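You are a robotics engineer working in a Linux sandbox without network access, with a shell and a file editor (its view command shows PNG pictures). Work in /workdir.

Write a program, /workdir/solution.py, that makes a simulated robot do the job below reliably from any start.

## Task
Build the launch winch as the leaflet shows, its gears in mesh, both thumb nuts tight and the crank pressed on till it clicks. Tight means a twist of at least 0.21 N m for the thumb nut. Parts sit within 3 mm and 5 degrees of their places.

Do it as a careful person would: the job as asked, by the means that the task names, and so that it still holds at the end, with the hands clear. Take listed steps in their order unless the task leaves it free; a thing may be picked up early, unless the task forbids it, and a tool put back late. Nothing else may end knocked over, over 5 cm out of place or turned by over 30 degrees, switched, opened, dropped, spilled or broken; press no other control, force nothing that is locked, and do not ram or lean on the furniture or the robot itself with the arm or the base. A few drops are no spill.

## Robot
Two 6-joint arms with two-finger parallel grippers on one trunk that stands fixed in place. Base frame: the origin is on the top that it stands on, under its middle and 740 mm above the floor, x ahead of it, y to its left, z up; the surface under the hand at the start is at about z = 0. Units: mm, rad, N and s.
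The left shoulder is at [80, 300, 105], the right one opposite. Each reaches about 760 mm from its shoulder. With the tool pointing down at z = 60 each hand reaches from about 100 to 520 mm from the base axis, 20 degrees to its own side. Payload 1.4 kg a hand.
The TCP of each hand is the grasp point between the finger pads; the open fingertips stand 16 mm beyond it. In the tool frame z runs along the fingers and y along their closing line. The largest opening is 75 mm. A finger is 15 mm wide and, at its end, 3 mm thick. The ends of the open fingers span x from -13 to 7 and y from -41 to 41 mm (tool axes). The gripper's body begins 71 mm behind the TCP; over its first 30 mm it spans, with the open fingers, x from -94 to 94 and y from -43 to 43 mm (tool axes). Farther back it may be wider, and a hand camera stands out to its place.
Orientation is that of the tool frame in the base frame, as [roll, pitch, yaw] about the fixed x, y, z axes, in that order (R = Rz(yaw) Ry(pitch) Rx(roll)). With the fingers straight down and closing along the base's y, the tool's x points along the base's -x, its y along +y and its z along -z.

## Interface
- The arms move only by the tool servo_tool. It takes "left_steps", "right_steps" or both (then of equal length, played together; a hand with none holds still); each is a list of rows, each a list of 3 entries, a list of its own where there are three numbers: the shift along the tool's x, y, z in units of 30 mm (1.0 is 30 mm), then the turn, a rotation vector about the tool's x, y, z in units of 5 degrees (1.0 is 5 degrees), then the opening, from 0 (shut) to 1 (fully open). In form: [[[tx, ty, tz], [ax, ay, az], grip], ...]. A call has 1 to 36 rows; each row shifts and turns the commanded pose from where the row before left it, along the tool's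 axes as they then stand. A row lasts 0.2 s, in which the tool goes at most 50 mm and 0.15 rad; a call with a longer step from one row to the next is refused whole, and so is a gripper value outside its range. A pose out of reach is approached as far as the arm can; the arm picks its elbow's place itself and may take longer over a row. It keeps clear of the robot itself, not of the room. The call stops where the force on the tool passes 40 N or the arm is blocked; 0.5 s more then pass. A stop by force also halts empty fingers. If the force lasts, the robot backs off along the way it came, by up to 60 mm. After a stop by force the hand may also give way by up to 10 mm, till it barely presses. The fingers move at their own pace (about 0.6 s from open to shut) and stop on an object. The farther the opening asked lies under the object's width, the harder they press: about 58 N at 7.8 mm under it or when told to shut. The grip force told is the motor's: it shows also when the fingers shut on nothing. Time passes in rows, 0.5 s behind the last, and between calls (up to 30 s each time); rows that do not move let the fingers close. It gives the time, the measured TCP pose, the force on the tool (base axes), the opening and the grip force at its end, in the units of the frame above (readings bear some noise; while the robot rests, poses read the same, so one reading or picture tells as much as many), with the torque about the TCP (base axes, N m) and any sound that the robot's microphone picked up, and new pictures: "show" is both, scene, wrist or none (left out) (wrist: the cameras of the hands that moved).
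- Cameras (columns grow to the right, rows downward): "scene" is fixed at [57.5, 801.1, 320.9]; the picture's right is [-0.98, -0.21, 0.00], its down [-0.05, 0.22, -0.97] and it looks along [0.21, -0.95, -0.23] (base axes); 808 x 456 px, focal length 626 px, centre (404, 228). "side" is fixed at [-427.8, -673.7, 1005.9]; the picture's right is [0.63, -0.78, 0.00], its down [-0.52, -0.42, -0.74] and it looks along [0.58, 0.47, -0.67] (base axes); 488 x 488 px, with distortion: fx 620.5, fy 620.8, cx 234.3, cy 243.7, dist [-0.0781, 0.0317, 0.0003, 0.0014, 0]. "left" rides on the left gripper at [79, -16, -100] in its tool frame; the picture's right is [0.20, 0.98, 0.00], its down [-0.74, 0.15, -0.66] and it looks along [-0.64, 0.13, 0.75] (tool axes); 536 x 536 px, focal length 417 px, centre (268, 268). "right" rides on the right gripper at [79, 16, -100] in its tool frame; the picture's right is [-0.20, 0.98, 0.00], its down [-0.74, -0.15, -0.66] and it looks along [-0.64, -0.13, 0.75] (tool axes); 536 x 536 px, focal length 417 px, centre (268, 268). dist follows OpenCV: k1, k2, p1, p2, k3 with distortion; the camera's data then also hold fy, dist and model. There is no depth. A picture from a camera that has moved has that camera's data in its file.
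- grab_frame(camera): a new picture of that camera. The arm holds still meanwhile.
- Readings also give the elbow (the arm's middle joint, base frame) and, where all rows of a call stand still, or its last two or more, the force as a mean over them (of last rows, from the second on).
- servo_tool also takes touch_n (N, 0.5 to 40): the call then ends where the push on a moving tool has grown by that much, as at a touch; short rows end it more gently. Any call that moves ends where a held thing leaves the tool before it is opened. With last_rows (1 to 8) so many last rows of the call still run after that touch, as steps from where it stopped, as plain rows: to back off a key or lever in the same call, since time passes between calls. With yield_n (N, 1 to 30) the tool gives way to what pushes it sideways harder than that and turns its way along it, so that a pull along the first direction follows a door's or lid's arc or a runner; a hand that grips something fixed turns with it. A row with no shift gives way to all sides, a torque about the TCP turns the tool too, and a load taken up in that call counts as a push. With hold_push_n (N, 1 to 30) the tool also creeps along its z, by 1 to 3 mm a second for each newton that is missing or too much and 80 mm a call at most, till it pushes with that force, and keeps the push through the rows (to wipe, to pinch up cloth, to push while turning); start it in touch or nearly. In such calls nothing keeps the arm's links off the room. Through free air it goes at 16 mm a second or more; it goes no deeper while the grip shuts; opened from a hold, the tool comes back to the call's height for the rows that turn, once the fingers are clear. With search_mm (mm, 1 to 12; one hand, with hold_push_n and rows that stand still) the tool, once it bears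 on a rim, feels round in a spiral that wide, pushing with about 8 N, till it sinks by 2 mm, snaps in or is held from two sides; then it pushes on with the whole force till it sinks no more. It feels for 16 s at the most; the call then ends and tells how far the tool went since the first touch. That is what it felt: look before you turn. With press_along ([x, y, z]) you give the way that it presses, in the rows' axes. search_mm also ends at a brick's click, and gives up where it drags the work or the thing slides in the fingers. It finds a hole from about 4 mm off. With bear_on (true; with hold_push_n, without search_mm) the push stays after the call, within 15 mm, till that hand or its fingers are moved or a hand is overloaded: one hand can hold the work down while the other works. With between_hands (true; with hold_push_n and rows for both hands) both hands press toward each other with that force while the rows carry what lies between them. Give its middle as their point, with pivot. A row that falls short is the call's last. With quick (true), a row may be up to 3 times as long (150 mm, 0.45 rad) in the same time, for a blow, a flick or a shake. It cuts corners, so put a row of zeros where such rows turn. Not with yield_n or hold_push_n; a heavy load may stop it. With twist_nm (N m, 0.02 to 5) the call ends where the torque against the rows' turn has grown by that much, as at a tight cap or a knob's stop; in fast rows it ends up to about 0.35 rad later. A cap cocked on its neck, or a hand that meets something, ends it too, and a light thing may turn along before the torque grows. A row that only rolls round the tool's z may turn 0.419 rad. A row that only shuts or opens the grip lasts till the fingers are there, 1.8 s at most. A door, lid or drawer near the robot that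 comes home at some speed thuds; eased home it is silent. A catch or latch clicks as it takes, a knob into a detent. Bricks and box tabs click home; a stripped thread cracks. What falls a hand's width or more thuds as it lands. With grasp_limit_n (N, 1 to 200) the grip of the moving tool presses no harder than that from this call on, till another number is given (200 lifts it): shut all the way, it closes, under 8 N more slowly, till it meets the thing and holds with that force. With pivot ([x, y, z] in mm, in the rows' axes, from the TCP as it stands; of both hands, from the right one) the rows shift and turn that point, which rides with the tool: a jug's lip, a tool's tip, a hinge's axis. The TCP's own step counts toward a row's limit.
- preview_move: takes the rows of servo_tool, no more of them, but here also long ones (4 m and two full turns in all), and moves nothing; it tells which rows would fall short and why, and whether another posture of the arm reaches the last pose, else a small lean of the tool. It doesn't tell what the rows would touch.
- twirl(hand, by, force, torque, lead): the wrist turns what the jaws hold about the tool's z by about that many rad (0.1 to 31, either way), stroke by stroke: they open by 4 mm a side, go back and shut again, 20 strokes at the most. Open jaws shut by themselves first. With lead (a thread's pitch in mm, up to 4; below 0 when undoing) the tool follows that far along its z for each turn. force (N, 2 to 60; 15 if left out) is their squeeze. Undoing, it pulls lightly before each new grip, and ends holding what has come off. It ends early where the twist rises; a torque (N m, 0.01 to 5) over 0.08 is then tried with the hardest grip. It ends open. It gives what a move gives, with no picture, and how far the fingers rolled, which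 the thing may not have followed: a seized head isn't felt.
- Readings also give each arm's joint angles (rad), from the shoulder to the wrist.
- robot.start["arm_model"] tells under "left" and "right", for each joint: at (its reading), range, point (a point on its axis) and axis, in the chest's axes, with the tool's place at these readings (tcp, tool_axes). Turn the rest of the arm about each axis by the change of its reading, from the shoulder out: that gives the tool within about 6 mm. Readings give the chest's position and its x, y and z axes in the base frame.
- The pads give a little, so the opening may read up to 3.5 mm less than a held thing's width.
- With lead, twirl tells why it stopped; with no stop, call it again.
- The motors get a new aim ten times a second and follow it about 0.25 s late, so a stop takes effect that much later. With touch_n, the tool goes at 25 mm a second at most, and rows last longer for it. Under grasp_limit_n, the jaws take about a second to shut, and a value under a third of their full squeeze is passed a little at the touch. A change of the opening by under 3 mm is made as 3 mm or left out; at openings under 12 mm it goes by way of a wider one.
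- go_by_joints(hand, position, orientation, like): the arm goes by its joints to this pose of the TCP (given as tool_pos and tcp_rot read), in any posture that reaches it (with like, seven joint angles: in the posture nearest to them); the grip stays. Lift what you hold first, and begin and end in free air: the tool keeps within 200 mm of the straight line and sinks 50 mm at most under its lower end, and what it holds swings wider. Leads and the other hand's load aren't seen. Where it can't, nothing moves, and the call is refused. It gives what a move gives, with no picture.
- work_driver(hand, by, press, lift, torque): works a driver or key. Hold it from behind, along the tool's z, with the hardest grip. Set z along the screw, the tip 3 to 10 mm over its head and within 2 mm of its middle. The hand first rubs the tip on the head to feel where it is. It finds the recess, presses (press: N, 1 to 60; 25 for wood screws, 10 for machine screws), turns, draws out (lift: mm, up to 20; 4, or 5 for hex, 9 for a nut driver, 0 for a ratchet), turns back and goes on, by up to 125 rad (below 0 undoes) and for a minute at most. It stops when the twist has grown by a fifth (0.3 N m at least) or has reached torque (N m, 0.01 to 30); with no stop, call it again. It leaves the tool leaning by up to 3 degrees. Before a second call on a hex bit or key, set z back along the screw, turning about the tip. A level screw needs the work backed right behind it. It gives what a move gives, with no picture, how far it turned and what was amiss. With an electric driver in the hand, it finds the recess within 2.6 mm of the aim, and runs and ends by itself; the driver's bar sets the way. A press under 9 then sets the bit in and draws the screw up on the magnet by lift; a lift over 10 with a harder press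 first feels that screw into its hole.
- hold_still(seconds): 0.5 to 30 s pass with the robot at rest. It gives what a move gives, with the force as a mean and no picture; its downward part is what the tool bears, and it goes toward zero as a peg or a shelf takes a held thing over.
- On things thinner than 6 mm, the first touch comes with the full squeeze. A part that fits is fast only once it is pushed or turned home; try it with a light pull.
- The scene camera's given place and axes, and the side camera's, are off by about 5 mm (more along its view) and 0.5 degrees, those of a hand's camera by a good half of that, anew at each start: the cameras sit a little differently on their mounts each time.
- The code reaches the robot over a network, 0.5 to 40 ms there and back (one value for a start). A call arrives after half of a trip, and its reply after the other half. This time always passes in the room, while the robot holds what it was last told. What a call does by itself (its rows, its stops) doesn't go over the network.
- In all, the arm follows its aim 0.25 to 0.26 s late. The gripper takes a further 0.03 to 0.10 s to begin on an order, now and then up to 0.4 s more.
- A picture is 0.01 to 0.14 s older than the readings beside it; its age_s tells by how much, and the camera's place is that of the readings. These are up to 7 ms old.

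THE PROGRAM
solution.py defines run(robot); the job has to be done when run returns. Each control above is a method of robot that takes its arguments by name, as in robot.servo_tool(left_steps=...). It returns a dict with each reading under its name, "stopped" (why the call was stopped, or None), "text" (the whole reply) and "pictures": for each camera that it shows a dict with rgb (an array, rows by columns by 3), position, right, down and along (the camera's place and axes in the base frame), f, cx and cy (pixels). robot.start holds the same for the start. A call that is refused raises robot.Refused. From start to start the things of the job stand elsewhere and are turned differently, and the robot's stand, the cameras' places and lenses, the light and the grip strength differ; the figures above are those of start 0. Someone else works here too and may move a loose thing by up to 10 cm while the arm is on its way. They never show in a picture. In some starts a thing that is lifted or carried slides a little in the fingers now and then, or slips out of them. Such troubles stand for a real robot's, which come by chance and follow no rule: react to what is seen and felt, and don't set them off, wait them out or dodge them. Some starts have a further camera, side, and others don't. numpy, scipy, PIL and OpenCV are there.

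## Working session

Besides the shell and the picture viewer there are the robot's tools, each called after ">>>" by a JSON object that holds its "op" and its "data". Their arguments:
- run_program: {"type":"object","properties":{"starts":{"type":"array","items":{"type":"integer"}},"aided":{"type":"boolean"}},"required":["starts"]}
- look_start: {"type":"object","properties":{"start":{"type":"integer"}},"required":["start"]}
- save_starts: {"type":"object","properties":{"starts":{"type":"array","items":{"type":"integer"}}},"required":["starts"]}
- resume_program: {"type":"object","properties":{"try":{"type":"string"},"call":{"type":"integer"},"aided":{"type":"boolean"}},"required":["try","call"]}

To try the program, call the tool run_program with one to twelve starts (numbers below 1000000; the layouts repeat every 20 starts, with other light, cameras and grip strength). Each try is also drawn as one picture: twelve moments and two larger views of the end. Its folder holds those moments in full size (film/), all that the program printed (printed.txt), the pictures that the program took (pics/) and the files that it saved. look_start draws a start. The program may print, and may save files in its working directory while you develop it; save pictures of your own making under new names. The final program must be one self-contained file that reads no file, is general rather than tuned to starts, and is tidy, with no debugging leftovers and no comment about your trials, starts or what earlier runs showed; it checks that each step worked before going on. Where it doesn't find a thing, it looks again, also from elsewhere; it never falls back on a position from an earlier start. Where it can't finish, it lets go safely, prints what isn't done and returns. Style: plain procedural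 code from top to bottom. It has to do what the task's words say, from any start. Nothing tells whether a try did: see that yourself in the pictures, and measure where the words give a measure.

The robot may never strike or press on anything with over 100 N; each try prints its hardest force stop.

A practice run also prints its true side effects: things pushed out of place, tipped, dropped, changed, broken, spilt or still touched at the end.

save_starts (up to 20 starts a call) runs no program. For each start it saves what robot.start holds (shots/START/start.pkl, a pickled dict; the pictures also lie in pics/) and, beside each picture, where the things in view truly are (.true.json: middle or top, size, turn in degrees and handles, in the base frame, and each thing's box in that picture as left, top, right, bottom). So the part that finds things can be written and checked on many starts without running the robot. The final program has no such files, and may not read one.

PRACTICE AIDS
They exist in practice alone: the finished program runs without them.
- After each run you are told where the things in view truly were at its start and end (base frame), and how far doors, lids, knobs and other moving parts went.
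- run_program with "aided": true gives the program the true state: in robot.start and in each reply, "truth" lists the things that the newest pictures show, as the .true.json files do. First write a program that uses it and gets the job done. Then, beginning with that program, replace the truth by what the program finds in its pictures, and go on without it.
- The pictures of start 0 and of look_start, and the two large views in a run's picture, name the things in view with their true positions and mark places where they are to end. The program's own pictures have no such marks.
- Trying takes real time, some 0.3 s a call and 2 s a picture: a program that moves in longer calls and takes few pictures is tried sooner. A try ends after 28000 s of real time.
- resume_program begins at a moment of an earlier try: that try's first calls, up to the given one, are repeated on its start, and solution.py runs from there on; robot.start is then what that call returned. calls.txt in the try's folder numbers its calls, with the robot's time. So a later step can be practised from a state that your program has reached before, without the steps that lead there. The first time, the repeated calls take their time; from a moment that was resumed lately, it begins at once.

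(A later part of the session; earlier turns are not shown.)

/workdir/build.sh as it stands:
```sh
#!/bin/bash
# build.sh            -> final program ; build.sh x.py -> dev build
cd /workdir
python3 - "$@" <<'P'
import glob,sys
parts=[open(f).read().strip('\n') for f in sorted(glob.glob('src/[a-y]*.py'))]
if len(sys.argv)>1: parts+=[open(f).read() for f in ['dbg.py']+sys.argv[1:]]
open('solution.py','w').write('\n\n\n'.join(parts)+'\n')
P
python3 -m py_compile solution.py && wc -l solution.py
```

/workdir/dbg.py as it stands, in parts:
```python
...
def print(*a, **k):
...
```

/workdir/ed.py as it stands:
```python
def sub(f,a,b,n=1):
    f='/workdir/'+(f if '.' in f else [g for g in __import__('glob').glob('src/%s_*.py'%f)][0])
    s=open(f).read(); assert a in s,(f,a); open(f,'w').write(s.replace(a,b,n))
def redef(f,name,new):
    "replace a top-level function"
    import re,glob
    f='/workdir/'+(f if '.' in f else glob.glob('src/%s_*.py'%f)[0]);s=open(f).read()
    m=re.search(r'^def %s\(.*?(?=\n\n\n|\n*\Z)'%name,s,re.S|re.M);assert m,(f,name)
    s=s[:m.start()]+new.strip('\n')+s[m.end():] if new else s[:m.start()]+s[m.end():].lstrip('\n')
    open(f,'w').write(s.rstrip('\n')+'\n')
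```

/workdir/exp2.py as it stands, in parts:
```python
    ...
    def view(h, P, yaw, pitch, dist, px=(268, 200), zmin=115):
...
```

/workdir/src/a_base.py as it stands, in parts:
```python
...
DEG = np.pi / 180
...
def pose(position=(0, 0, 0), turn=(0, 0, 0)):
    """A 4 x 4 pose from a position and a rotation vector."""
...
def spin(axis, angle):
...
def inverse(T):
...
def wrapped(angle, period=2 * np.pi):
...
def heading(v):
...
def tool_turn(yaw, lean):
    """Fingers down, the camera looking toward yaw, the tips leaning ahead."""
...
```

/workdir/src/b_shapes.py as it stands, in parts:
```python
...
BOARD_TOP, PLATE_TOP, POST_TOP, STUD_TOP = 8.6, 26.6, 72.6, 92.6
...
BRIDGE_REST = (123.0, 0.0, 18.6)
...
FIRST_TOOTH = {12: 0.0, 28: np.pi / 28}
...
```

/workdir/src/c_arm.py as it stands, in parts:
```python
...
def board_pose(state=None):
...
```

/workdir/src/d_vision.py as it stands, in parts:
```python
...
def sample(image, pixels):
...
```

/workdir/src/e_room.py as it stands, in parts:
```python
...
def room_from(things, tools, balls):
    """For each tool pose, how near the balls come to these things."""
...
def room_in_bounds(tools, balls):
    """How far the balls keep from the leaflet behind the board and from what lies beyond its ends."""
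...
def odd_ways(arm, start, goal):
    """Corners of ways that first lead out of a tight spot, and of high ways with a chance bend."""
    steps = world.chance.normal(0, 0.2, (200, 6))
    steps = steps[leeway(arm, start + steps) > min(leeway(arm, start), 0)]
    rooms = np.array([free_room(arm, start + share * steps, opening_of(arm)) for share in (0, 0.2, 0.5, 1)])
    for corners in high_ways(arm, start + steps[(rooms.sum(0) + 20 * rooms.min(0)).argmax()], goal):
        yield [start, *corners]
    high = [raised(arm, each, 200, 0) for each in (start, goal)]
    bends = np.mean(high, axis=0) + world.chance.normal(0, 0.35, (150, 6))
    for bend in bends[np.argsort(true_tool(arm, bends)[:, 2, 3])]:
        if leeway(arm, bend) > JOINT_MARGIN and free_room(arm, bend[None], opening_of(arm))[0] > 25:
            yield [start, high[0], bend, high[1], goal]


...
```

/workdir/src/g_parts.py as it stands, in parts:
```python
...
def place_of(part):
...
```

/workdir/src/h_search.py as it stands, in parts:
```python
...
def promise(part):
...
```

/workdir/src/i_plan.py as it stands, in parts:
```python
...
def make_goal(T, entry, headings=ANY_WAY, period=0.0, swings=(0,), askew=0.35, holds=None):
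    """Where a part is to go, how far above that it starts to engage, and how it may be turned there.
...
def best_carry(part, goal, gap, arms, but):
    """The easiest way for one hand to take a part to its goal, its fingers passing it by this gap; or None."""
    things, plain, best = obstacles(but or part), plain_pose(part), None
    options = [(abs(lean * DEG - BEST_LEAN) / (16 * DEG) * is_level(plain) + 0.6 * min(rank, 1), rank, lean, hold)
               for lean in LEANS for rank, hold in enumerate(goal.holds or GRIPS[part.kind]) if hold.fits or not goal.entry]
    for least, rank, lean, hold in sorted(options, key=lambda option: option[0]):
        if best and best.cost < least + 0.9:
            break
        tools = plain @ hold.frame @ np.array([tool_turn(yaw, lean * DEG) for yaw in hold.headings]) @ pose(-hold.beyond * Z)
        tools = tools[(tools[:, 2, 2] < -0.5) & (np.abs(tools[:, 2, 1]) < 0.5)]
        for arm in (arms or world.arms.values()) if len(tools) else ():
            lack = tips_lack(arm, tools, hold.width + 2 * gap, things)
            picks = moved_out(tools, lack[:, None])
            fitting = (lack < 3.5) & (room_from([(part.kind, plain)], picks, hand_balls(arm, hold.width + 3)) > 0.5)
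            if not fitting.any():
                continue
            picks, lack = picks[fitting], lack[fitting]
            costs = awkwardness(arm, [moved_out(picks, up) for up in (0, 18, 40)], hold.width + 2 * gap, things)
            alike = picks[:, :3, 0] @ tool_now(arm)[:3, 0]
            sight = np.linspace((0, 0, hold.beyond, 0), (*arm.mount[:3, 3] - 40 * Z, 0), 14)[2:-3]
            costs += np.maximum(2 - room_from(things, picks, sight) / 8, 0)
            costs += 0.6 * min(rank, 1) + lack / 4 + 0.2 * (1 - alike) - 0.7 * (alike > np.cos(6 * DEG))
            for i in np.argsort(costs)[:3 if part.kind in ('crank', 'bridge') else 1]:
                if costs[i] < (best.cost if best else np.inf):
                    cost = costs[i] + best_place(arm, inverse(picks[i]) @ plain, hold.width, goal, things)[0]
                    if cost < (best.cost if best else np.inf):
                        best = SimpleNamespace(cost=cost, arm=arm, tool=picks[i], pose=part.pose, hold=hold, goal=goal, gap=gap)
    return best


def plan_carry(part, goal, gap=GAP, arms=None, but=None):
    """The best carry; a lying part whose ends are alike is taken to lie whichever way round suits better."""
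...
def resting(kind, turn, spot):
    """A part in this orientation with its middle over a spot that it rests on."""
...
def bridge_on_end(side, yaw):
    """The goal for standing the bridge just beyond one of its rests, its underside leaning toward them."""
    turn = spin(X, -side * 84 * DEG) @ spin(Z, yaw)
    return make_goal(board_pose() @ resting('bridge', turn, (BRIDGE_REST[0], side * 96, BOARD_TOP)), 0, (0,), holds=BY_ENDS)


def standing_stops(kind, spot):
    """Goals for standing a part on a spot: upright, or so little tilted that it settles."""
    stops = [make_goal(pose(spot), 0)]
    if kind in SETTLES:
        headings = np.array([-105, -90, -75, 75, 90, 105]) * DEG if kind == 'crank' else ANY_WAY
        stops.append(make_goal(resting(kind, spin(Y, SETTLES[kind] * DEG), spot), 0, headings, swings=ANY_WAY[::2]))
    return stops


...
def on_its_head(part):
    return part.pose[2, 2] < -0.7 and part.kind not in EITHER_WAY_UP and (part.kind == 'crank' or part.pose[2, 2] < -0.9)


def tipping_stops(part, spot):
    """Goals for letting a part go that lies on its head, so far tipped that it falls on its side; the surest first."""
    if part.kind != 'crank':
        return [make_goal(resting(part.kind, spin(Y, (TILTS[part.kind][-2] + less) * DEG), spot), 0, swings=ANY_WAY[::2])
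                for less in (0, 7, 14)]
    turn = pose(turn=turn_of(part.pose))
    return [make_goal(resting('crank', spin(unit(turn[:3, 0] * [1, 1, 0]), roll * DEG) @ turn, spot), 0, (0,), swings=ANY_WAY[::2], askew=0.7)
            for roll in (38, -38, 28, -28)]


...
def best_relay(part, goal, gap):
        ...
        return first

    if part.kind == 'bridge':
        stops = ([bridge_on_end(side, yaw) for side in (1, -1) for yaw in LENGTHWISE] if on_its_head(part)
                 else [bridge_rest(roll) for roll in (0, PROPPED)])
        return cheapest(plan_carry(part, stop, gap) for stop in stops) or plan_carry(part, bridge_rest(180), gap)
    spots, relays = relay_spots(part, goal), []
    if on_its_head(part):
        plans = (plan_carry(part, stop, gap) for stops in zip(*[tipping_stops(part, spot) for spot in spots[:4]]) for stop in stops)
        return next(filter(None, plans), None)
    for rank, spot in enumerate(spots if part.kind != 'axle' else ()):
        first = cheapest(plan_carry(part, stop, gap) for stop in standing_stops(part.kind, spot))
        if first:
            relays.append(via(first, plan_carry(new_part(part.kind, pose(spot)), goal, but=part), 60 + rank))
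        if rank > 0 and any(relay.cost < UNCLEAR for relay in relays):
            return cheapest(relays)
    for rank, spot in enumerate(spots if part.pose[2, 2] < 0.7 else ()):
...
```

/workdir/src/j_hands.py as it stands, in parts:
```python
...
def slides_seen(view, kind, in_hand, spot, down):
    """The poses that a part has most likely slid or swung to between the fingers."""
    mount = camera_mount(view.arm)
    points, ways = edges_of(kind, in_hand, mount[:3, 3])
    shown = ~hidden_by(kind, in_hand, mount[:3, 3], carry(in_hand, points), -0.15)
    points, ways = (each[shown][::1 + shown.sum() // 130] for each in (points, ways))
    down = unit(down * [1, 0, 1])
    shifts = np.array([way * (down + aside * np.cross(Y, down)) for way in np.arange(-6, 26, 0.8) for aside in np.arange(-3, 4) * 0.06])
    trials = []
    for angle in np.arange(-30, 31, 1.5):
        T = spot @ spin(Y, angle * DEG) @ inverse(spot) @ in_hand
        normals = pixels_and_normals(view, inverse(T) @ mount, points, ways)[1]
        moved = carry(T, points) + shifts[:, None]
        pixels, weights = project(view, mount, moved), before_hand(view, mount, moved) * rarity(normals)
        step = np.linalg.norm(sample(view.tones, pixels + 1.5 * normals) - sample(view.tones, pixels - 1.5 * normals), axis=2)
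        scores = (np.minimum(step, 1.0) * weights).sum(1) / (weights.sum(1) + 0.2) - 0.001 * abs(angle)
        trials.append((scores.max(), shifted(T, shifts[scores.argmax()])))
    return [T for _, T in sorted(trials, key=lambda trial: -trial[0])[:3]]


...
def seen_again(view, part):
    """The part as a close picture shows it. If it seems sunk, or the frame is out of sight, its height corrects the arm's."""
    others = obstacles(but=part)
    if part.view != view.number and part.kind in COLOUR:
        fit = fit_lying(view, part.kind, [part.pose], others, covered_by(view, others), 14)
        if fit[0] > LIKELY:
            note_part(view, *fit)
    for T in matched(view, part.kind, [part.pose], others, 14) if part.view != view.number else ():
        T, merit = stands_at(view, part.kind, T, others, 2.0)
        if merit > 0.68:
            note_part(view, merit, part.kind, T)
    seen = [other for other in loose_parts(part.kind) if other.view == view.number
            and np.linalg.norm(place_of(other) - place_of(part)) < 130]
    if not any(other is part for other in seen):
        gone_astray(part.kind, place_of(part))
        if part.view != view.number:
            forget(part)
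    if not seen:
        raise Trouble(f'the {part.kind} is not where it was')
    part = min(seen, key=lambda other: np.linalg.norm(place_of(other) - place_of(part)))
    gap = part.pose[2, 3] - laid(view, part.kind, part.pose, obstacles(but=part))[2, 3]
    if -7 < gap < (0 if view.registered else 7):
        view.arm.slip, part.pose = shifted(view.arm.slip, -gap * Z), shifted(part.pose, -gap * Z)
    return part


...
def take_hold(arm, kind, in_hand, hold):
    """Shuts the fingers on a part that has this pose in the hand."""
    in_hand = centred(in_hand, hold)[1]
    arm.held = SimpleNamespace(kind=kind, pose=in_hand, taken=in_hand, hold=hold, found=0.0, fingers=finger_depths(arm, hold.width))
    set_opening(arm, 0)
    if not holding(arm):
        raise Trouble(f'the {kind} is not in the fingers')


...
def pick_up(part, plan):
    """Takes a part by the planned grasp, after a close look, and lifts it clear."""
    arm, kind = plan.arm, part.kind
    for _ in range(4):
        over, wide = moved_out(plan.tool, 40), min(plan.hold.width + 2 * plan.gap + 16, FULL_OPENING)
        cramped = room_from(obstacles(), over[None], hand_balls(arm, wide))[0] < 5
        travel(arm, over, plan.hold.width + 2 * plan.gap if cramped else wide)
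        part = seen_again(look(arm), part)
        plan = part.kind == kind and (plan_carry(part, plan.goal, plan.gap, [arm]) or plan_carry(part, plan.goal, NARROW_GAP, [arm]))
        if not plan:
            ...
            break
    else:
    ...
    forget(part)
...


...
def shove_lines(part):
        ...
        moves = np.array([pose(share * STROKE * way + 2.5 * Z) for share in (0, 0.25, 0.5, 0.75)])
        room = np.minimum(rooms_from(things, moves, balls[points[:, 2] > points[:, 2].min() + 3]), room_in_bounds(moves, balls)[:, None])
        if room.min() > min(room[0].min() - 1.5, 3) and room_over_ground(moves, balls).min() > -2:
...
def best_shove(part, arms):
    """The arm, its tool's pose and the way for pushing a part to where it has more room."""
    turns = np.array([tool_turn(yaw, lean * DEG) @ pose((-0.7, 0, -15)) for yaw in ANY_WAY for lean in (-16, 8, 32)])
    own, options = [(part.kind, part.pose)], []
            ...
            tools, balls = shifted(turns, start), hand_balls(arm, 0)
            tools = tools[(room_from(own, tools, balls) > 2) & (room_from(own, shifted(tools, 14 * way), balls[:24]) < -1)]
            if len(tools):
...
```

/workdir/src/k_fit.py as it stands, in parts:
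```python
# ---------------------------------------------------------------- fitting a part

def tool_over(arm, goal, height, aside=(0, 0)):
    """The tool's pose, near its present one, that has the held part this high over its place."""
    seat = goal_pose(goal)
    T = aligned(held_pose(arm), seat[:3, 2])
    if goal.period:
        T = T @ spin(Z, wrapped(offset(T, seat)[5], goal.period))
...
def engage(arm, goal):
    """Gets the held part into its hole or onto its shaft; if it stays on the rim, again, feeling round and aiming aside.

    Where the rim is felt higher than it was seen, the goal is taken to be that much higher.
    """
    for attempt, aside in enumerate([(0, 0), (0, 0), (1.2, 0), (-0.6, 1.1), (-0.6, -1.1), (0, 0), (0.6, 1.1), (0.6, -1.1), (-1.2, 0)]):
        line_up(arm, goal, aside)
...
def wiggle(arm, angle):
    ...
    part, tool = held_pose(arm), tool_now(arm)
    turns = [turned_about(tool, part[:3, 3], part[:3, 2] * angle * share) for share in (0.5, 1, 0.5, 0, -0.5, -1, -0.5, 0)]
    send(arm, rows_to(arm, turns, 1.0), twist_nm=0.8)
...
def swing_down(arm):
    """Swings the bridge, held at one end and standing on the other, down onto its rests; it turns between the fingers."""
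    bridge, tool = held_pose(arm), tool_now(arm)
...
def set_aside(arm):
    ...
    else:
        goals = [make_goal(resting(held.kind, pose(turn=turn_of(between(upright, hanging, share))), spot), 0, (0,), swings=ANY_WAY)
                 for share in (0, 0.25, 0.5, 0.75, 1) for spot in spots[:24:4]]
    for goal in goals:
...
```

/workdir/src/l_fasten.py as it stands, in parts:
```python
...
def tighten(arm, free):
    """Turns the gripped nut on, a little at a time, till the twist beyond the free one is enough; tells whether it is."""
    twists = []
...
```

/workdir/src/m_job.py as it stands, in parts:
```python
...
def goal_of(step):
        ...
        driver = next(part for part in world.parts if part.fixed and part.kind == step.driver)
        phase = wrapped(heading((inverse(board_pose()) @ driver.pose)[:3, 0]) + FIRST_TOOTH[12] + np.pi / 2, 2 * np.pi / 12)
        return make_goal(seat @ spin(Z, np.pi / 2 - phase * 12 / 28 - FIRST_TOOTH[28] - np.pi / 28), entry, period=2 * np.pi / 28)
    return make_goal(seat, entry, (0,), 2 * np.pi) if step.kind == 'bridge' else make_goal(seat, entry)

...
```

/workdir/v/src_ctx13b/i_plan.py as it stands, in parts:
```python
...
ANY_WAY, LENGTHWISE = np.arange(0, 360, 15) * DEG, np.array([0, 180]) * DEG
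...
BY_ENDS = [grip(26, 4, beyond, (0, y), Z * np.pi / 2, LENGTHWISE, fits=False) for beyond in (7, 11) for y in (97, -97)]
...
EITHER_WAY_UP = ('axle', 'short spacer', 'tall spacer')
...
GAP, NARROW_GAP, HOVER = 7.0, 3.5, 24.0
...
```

```bash
cd /workdir; python3 - <<'P'
from ed import *
def S(f,a,ind,mark):
    i=a.rindex(mark); sub(f,a,a[:i].rstrip()+'\n'+' '*ind+a[i:])
S('i',"GRIPS[part.kind]) if hold.fits or not goal.entry]",15,'if hold.fits')
sub('i',"        tools = plain @ hold.frame @ np.array([tool_turn(yaw, lean * DEG) for yaw in hold.headings]) @ pose(-hold.beyond * Z)",
 "        turns = np.array([tool_turn(yaw, lean * DEG) for yaw in hold.headings])\n        tools = plain @ hold.frame @ turns @ pose(-hold.beyond * Z)")
S('i',"pose=part.pose, hold=hold, goal=goal, gap=gap)",47,'hold=hold')
sub('i',"    return make_goal(board_pose() @ resting('bridge', turn, (BRIDGE_REST[0], side * 96, BOARD_TOP)), 0, (0,), holds=BY_ENDS)",
 "    T = resting('bridge', turn, (BRIDGE_REST[0], side * 96, BOARD_TOP))\n    return make_goal(board_pose() @ T, 0, (0,), holds=BY_ENDS)")
sub('i',"    return part.pose[2, 2] < -0.7 and part.kind not in EITHER_WAY_UP and (part.kind == 'crank' or part.pose[2, 2] < -0.9)",
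 "    return part.kind not in EITHER_WAY_UP and part.pose[2, 2] < (-0.7 if part.kind == 'crank' else -0.9)")
sub('i',"* DEG), spot), 0, swings=ANY_WAY[::2])\n                for less in (0, 7, 14)]","* DEG), spot), 0,\n                          swings=ANY_WAY[::2]) for less in (0, 7, 14)]")
sub('i',"@ turn, spot), 0, (0,), swings=ANY_WAY[::2], askew=0.7)\n            for roll in (38, -38, 28, -28)]","@ turn, spot), 0, (0,),\n                      swings=ANY_WAY[::2], askew=0.7) for roll in (38, -38, 28, -28)]")
S('i',"plans = (plan_carry(part, stop, gap) for stops in zip(",17,'for stops')
S('j',"for way in np.arange(-6, 26, 0.8) for aside in",23,'for way')
sub('j',"np.cross(Y, down)) \n","np.cross(Y, down))\n")
sub('j',"        step = np.linalg.norm(sample(view.tones, pixels + 1.5 * normals) - sample(view.tones, pixels - 1.5 * normals), axis=2)",
 "        inner, outer = (sample(view.tones, pixels + side * normals) for side in (1.5, -1.5))\n        step = np.linalg.norm(inner - outer, axis=2)")
sub('j','''"""The part as a close picture shows it. If it seems sunk, or the frame is out of sight, its height corrects the arm's."""''',
 '''"""The part as a close picture shows it.\n\n    If it seems sunk, or the frame is out of sight, its height corrects the arm's.\n    """''')
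S('j',"found=0.0, fingers=finger_depths",31,'fingers=')
S('j',"plan.gap, [arm]) or plan_carry(part, plan.goal, NARROW_GAP",38,'or plan')
S('j',"min() + 3]), room_in_bounds(moves",26,'room_in')
S('j',"balls) > 2) & (room_from(own, shifted",26,'& (room')
sub('k','"""Gets the held part into its hole or onto its shaft; if it stays on the rim, again, feeling round and aiming aside.\n\n    Where the rim is felt higher than it was seen, the goal is taken to be that much higher.',
 '"""Gets the held part into its hole or onto its shaft.\n\n    If it stays on the rim, this is tried again, feeling round and aiming aside. Where the rim\n    is felt higher than it was seen, the goal is taken to be that much higher.')
sub('k',"enumerate([(0, 0), (0, 0), (1.2, 0), (-0.6, 1.1), (-0.6, -1.1), (0, 0), (0.6, 1.1), (0.6, -1.1), (-1.2, 0)])","enumerate(AIMS)")
sub('k',"fitting a part\n\n","fitting a part\n\n# How far aside of its place a part is aimed, attempt by attempt.\nAIMS = ((0, 0), (0, 0), (1.2, 0), (-0.6, 1.1), (-0.6, -1.1), (0, 0), (0.6, 1.1), (0.6, -1.1), (-1.2, 0))\n\n\n")
S('k',"angle * share) for share in (0.5, 1",13,'for share')
sub('k','"""Swings the bridge, held at one end and standing on the other, down onto its rests; it turns between the fingers."""','"""Swings the bridge, held at one end and standing on the other, down onto its rests; it turns in the fingers."""')
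sub('k',"spot), 0, (0,), swings=ANY_WAY)\n                 for share in (0, 0.25, 0.5, 0.75, 1) for","spot), 0, (0,),\n                           swings=ANY_WAY) for share in (0, 0.25, 0.5, 0.75, 1) for")
sub('l','"""Turns the gripped nut on, a little at a time, till the twist beyond the free one is enough; tells whether it is."""','"""Turns the gripped nut on, bit by bit, till the twist beyond the free one is enough; tells whether it is."""')
S('l',"pose((-0.7, 0, -15)) for yaw in ANY_WAY",22,'for yaw')
sub('m',"""        phase = wrapped(heading((inverse(board_pose()) @ driver.pose)[:3, 0]) + FIRST_TOOTH[12] + np.pi / 2, 2 * np.pi / 12)
        return make_goal(seat @ spin(Z, np.pi / 2 - phase * 12 / 28 - FIRST_TOOTH[28] - np.pi / 28), entry, period=2 * np.pi / 28)
""","""        first_tooth = heading((inverse(board_pose()) @ driver.pose)[:3, 0]) + FIRST_TOOTH[12]
        phase = wrapped(first_tooth + np.pi / 2, 2 * np.pi / 12)
        turn = spin(Z, np.pi / 2 - phase * 12 / 28 - FIRST_TOOTH[28] - np.pi / 28)
        return make_goal(seat @ turn, entry, period=2 * np.pi / 28)
""")
P
sed -i 's/ *$//' src/*.py; grep -n '.\{121,\}' src/*.py | cut -c5-
python3 - <<'P'
import ast,glob,os
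def load(d):
    out={}
    for f in sorted(glob.glob(d+'/[a-y]*.py')):
        for n in ast.parse(open(f).read()).body:
            if isinstance(n,ast.FunctionDef):
                if ast.get_docstring(n): n.body=n.body[1:]
                out[n.name]=ast.dump(n)
            else: out[ast.dump(n)[:90]]=ast.dump(n)
    return out
a,b=load('v/src_ctx13b'),load('src')
print([k for k in set(a)|set(b) if a.get(k)!=b.get(k)])
P
diff -r v/src_ctx13b src | grep '^>' | cut -c3- | head -190 | awk 'NR>0' | cut -c1-125 | head -130
```

```text
h_search.py:163:                       key=lambda part: promise(part) - part.distance / 1500 - np.linalg.norm(place_of(part) - toward) / 1000)
["Assign(targets=[Name(id='AIMS', ctx=Store())], value=Tuple(elts=[Tuple(elts=[Constant(valu", 'slides_seen', 'best_carry', 'engage', 'on_its_head', 'goal_of', 'get_bearings', 'bridge_on_end']
    view = SimpleNamespace(arm=arm, number=world.pictures, size=rgb.shape[:2], focal=picture['f'],
                           joints=joints_now(arm), centre=np.array([picture['cx'], picture['cy']]) - 0.5,
    before, after = (np.r_[(pixels.mean(0) + shift - view.centre) / view.focal, 1]
                     for shift in (0, shifts[scores.argmax()]))
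    keep = (before_hand(view, camera, carry(T, points)) if held
            else in_sight(view, project(view, camera, carry(T, points))))
    lines = [(RAIL + inward * 9 * Y, RAIL + inward * 30 * Y, 10),
             (SLIDER - inward * 12 * Y, SLIDER - inward * 2 * Y, 6)]
    start = max(mounts,
                key=lambda mount: edge_score(view, *pixels_and_normals(view, mount, *edges), np.zeros((1, 2)))[0])
    T = fit_edges(lambda _: [(view, np.eye(4), *edges)], inverse(start), doubt, (8, 6, 4, 3, 2, 2),
                  inverse(arm.mount))[0]
        spread = np.array([project(view, inverse(nudged(expected, step)), every)
                           for step in np.linalg.cholesky(doubt).T])
                     (-10, 15 * np.sign(camera[1]), -85, 55),
                     *[(-44, 0, z, 44) for z in (-125, -165, -205)], (*camera, 23)])
            world.doubt = (np.pad(world.doubt[:-4, :-4], (0, 4))
                           + np.diag(np.r_[np.zeros(2 * ARM_STATES), BOARD_DOUBT ** 2]))
            cv2.circle(mask, np.int32(project(view, view.camera, point)).tolist(),
                       int(radius * view.focal / depth), 1, -1)
    """The poses along the line of sight at which a part rests on the table or on something, the highest first."""
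    """The ways a part may lie: lot 0 has the usual ones, lot 1 the rarer, lot 2 chance ones, as if propped up."""
        return [turn @ spin(Y, pitch * DEG) @ spin(X, roll * DEG)
                for turn in headings for pitch, roll in CRANK_RESTS[lot]]
    return ([turn @ spin(Y, tilt * DEG) for tilt in TILTS[kind] for turn in (headings if tilt < 180 else level)]
            if lot else level)
    """A mask's middle on the ground, and a complex number: its angle twice the heading, its size the slimness."""
    """The bridge's poses along its length that cover a blob best: either way round; once astray, either face up."""
    turns = [middle @ spin(axis, np.pi) @ inverse(middle)
             for axis in (0 * Z, Z, X, Y)[:2 + 2 * ('bridge' in world.astray)]]
        anchor = (np.array([KNOB, 0, 29]) if kind == 'crank'
                  else middle_of(kind) * (1 if all_painted or not is_level(turn) else 1.8))
    pixels = project(view, view.camera, [carry(T, at_height(outline(ring(radius, 0)), 13.6))
                                         for radius in range(6, 12)])
    """What speaks against a fitted part: wrong colour or face, little in sight, no support, something in its place."""
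            + 0.02 * min(abs(T[2, 3] - lying[2, 3]), 6) + 0.04 * (T[2, 2] < np.cos(4 * DEG))
            + 0.12 * (not steady(kind, lying, others))
        for rank, tilt in enumerate((lean, 4 * DEG, 4 * DEG)[:1 + 2 * propped] if is_level(T)
                                    else (2 * DEG, 8 * DEG, 8 * DEG)):
                fits.append((found + FAINT.get(kind, 0) - oddness(view, kind, T, others, hidden) - 0.015 * rank,
                             kind, T))
        mistakable = (lot is None and COLOUR[kinds[0]] == 'white'
                      or not lot and best[1] == 'nut' and 'nut' in world.astray)
    """Whether a spot is near the camera, and not on the leaflet, on an arm's foot or far off the board."""
    return (np.linalg.norm(spot - view.camera[:3, 3]) < distance
            and room_in_bounds(pose(spot)[None], np.zeros((1, 4)))[0] > margin
        if (size > 40 and least < area < most and within_bounds(view, spot, 450, -12)
                and taken[labels == label].mean() < 0.6):
                         for blob, _ in blobs_of(view, 'black', 300, 1100,
                                                 taken | covered_by(view, things_in(view)) | frame_marks(view))]
    marks = ([prism(15, PLATE_TOP, PLATE_TOP, (0, y)) for y in HOLES[::3]]
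             + [prism(9, PLATE_TOP, STUD_TOP, (0, y)) for y in POSTS])
    return T, (found + FAINT.get(kind, 0)
               - 0.25 * np.clip(0.5 - colour_match(view, kind, T, covered_by(view, others)), 0, 0.5))
        there = [part for part in loose_parts('axle')
                 if np.linalg.norm(place_of(part) - carry(T, middle_of('axle'))) < 8]
        shown, every = (visible_edges(view, view.camera, 'axle', T, others)[0],
                        edges_of('axle', T, view.camera[:3, 3])[0])
    return (is_level(part.pose)
            and min(np.linalg.norm(carry(inverse(board_pose()), place_of(part))[:2] - RACK, axis=1)) < 8)
    """Where streaked bars of an axle's size show on the ground: middles and headings, the clearest first."""
        inner, outer = (cv2.blur(streaks, size) / np.maximum(cv2.blur(free, size), 0.6)
                        for size in ((64, 11), (96, 27)))
    """For shifts along and across an axle: how much its length is streaked alike, and what lies round it is not."""
    pixels = project(view, view.camera,
                     middle + np.arange(-80, 81, 2)[:, None, None] * axis + np.arange(-21, 22)[:, None] * across)
    shown = np.float32(cv2.erode(np.uint8(in_sight(view, pixels) & (sample(np.float32(hidden), pixels) < 0.5)),
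                                 np.ones((1, 3))))
    spots[..., 2] = (ground_at(spots)
                     + (PLATE_TOP - BOARD_TOP) * (side_distance(PLATE, carry(inverse(board_pose()), spots)) < -2))
    sides = [np.mean([np.clip(step(height, side * across), -1, 1) for height in range(8, 69, 10)], axis=0)
             for side in (1, -1)]
    top = np.mean([np.clip(step(69, np.cos(a) * outward + np.sin(a) * across), -1, 1)
                   for a in np.arange(-2, 3) * 0.5], axis=0)
        if (merit > 0.72 and within_bounds(view, T[:3, 3], 330, 18)
                and distance_to('frame', board_pose(), carry(T, [30 * Z]))[0] > 4):
        if (score + bonus > 0.33 and within_bounds(view, carry(T, middle_of('axle')), 400, 18)
                and hidden[shape].mean() < 0.55):
            merit, _, fitted = max((fit_lying(view, 'axle', [rest], others, hidden, 6) for rest in ways),
                                   key=lambda fit: fit[0])
        if (part.view != view.number and plainly_shown(view, part)
                and np.linalg.norm(place_of(part) - view.camera[:3, 3]) < part.distance + 30):
            tools += [pose(spot) @ tool_turn(swing, lean * DEG) @ spin(Z, roll * DEG)
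                      for roll in (-105, -70, -35, 0, 35, 70, 105)]
            way = (np.linalg.norm(tool[:3, 3] - now[:3, 3]) + 150 * np.linalg.norm(offset(now, tool)[3:])
                   + 300 * arm.parked)
            options.append((shown / (1 + way / 1500 + setback(arm, tool[None])[0]) * world.chance.uniform(0.85, 1),
                            arm, tool))
    hint = frame_hint(world.robot.start['pictures']['scene'])
    weights += 30 * np.exp(-(np.linalg.norm(spots - hint, axis=1) / 40) ** 2)
            hidden = any(hidden_by(kind, T, eye, point[None], 3.0)[0]
                         for kind, T in obstacles() if np.linalg.norm(T[:3, 3] - point) > 30)
                cost = (np.linalg.norm(eye - point) / 100 + hidden + 0.3 * arm.parked + setback(arm, tool[None])[0]
                        + world.chance.uniform(0, 0.5))
            part = max(likely,
                       key=lambda part: promise(part) - part.distance / 1500 - np.linalg.norm(place_of(part) - toward) / 1000
    """A place to hold a part by: its width, its axes, how far beyond the TCP it lies, whether it serves for fitting."""
BY_FACES = [grip(7.6, 3.8, 5, turn=unit(np.array([1, side, side])) * 120 * DEG, headings=LENGTHWISE, fits=False)
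            for side in (1, -1)]
    turns = [inverse(T) @ turned_about(T, T[:3, 3], swing * Z) @ spin(Z, angle)
             for swing in swings for angle in headings]
    return SimpleNamespace(at=inverse(board_pose()) @ T, entry=entry, turns=np.array(turns), period=period,
                           askew=askew, holds=holds)
    return (costs + 6 / np.maximum(room, 1) + np.abs(lean_of(stages[0]) - BEST_LEAN) / (32 * DEG)
            + 3 * np.abs(stages[0][:, 2, 1]))
               for lean in LEANS for rank, hold in enumerate(goal.holds or GRIPS[part.kind])
               if hold.fits or not goal.entry]
        turns = np.array([tool_turn(yaw, lean * DEG) for yaw in hold.headings])
        tools = plain @ hold.frame @ turns @ pose(-hold.beyond * Z)
                        best = SimpleNamespace(cost=cost, arm=arm, tool=picks[i], pose=part.pose,
                                               hold=hold, goal=goal, gap=gap)
    T = resting('bridge', turn, (BRIDGE_REST[0], side * 96, BOARD_TOP))
    return make_goal(board_pose() @ T, 0, (0,), holds=BY_ENDS)
    return part.kind not in EITHER_WAY_UP and part.pose[2, 2] < (-0.7 if part.kind == 'crank' else -0.9)
        return [make_goal(resting(part.kind, spin(Y, (TILTS[part.kind][-2] + less) * DEG), spot), 0,
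                          swings=ANY_WAY[::2]) for less in (0, 7, 14)]
    return [make_goal(resting('crank', spin(unit(turn[:3, 0] * [1, 1, 0]), roll * DEG) @ turn, spot), 0, (0,),
                      swings=ANY_WAY[::2], askew=0.7) for roll in (38, -38, 28, -28)]
        plans = (plan_carry(part, stop, gap)
                 for stops in zip(*[tipping_stops(part, spot) for spot in spots[:4]]) for stop in stops)
    shifts = np.array([way * (down + aside * np.cross(Y, down))
                       for way in np.arange(-6, 26, 0.8) for aside in np.arange(-3, 4) * 0.06])
        inner, outer = (sample(view.tones, pixels + side * normals) for side in (1.5, -1.5))
        step = np.linalg.norm(inner - outer, axis=2)
    """The part as a close picture shows it.

    If it seems sunk, or the frame is out of sight, its height corrects the arm's.
    """
    arm.held = SimpleNamespace(kind=kind, pose=in_hand, taken=in_hand, hold=hold, found=0.0,
                               fingers=finger_depths(arm, hold.width))
```

```bash
cd /workdir; python3 - <<'P'
from ed import *
sub('h',"""            part = max(likely,
                       key=lambda part: promise(part) - part.distance / 1500 - np.linalg.norm(place_of(part) - toward) / 1000)
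""","""            part = max(likely, key=lambda part: promise(part) - part.distance / 1500
                       - np.linalg.norm(place_of(part) - toward) / 1000)
""")
P
grep -c '.\{121,\}' src/*.py | grep -v ':0'; ./build.sh x3.py; cp -r src v/src_round1; nproc; free -g | head -2; df -h /workdir | tail -1
```

```text
2997 solution.py
2
               total        used        free      shared  buff/cache   available
Mem:               3           0           2           0           0           3
/dev/vda        252G   22G   60G  27% /
```

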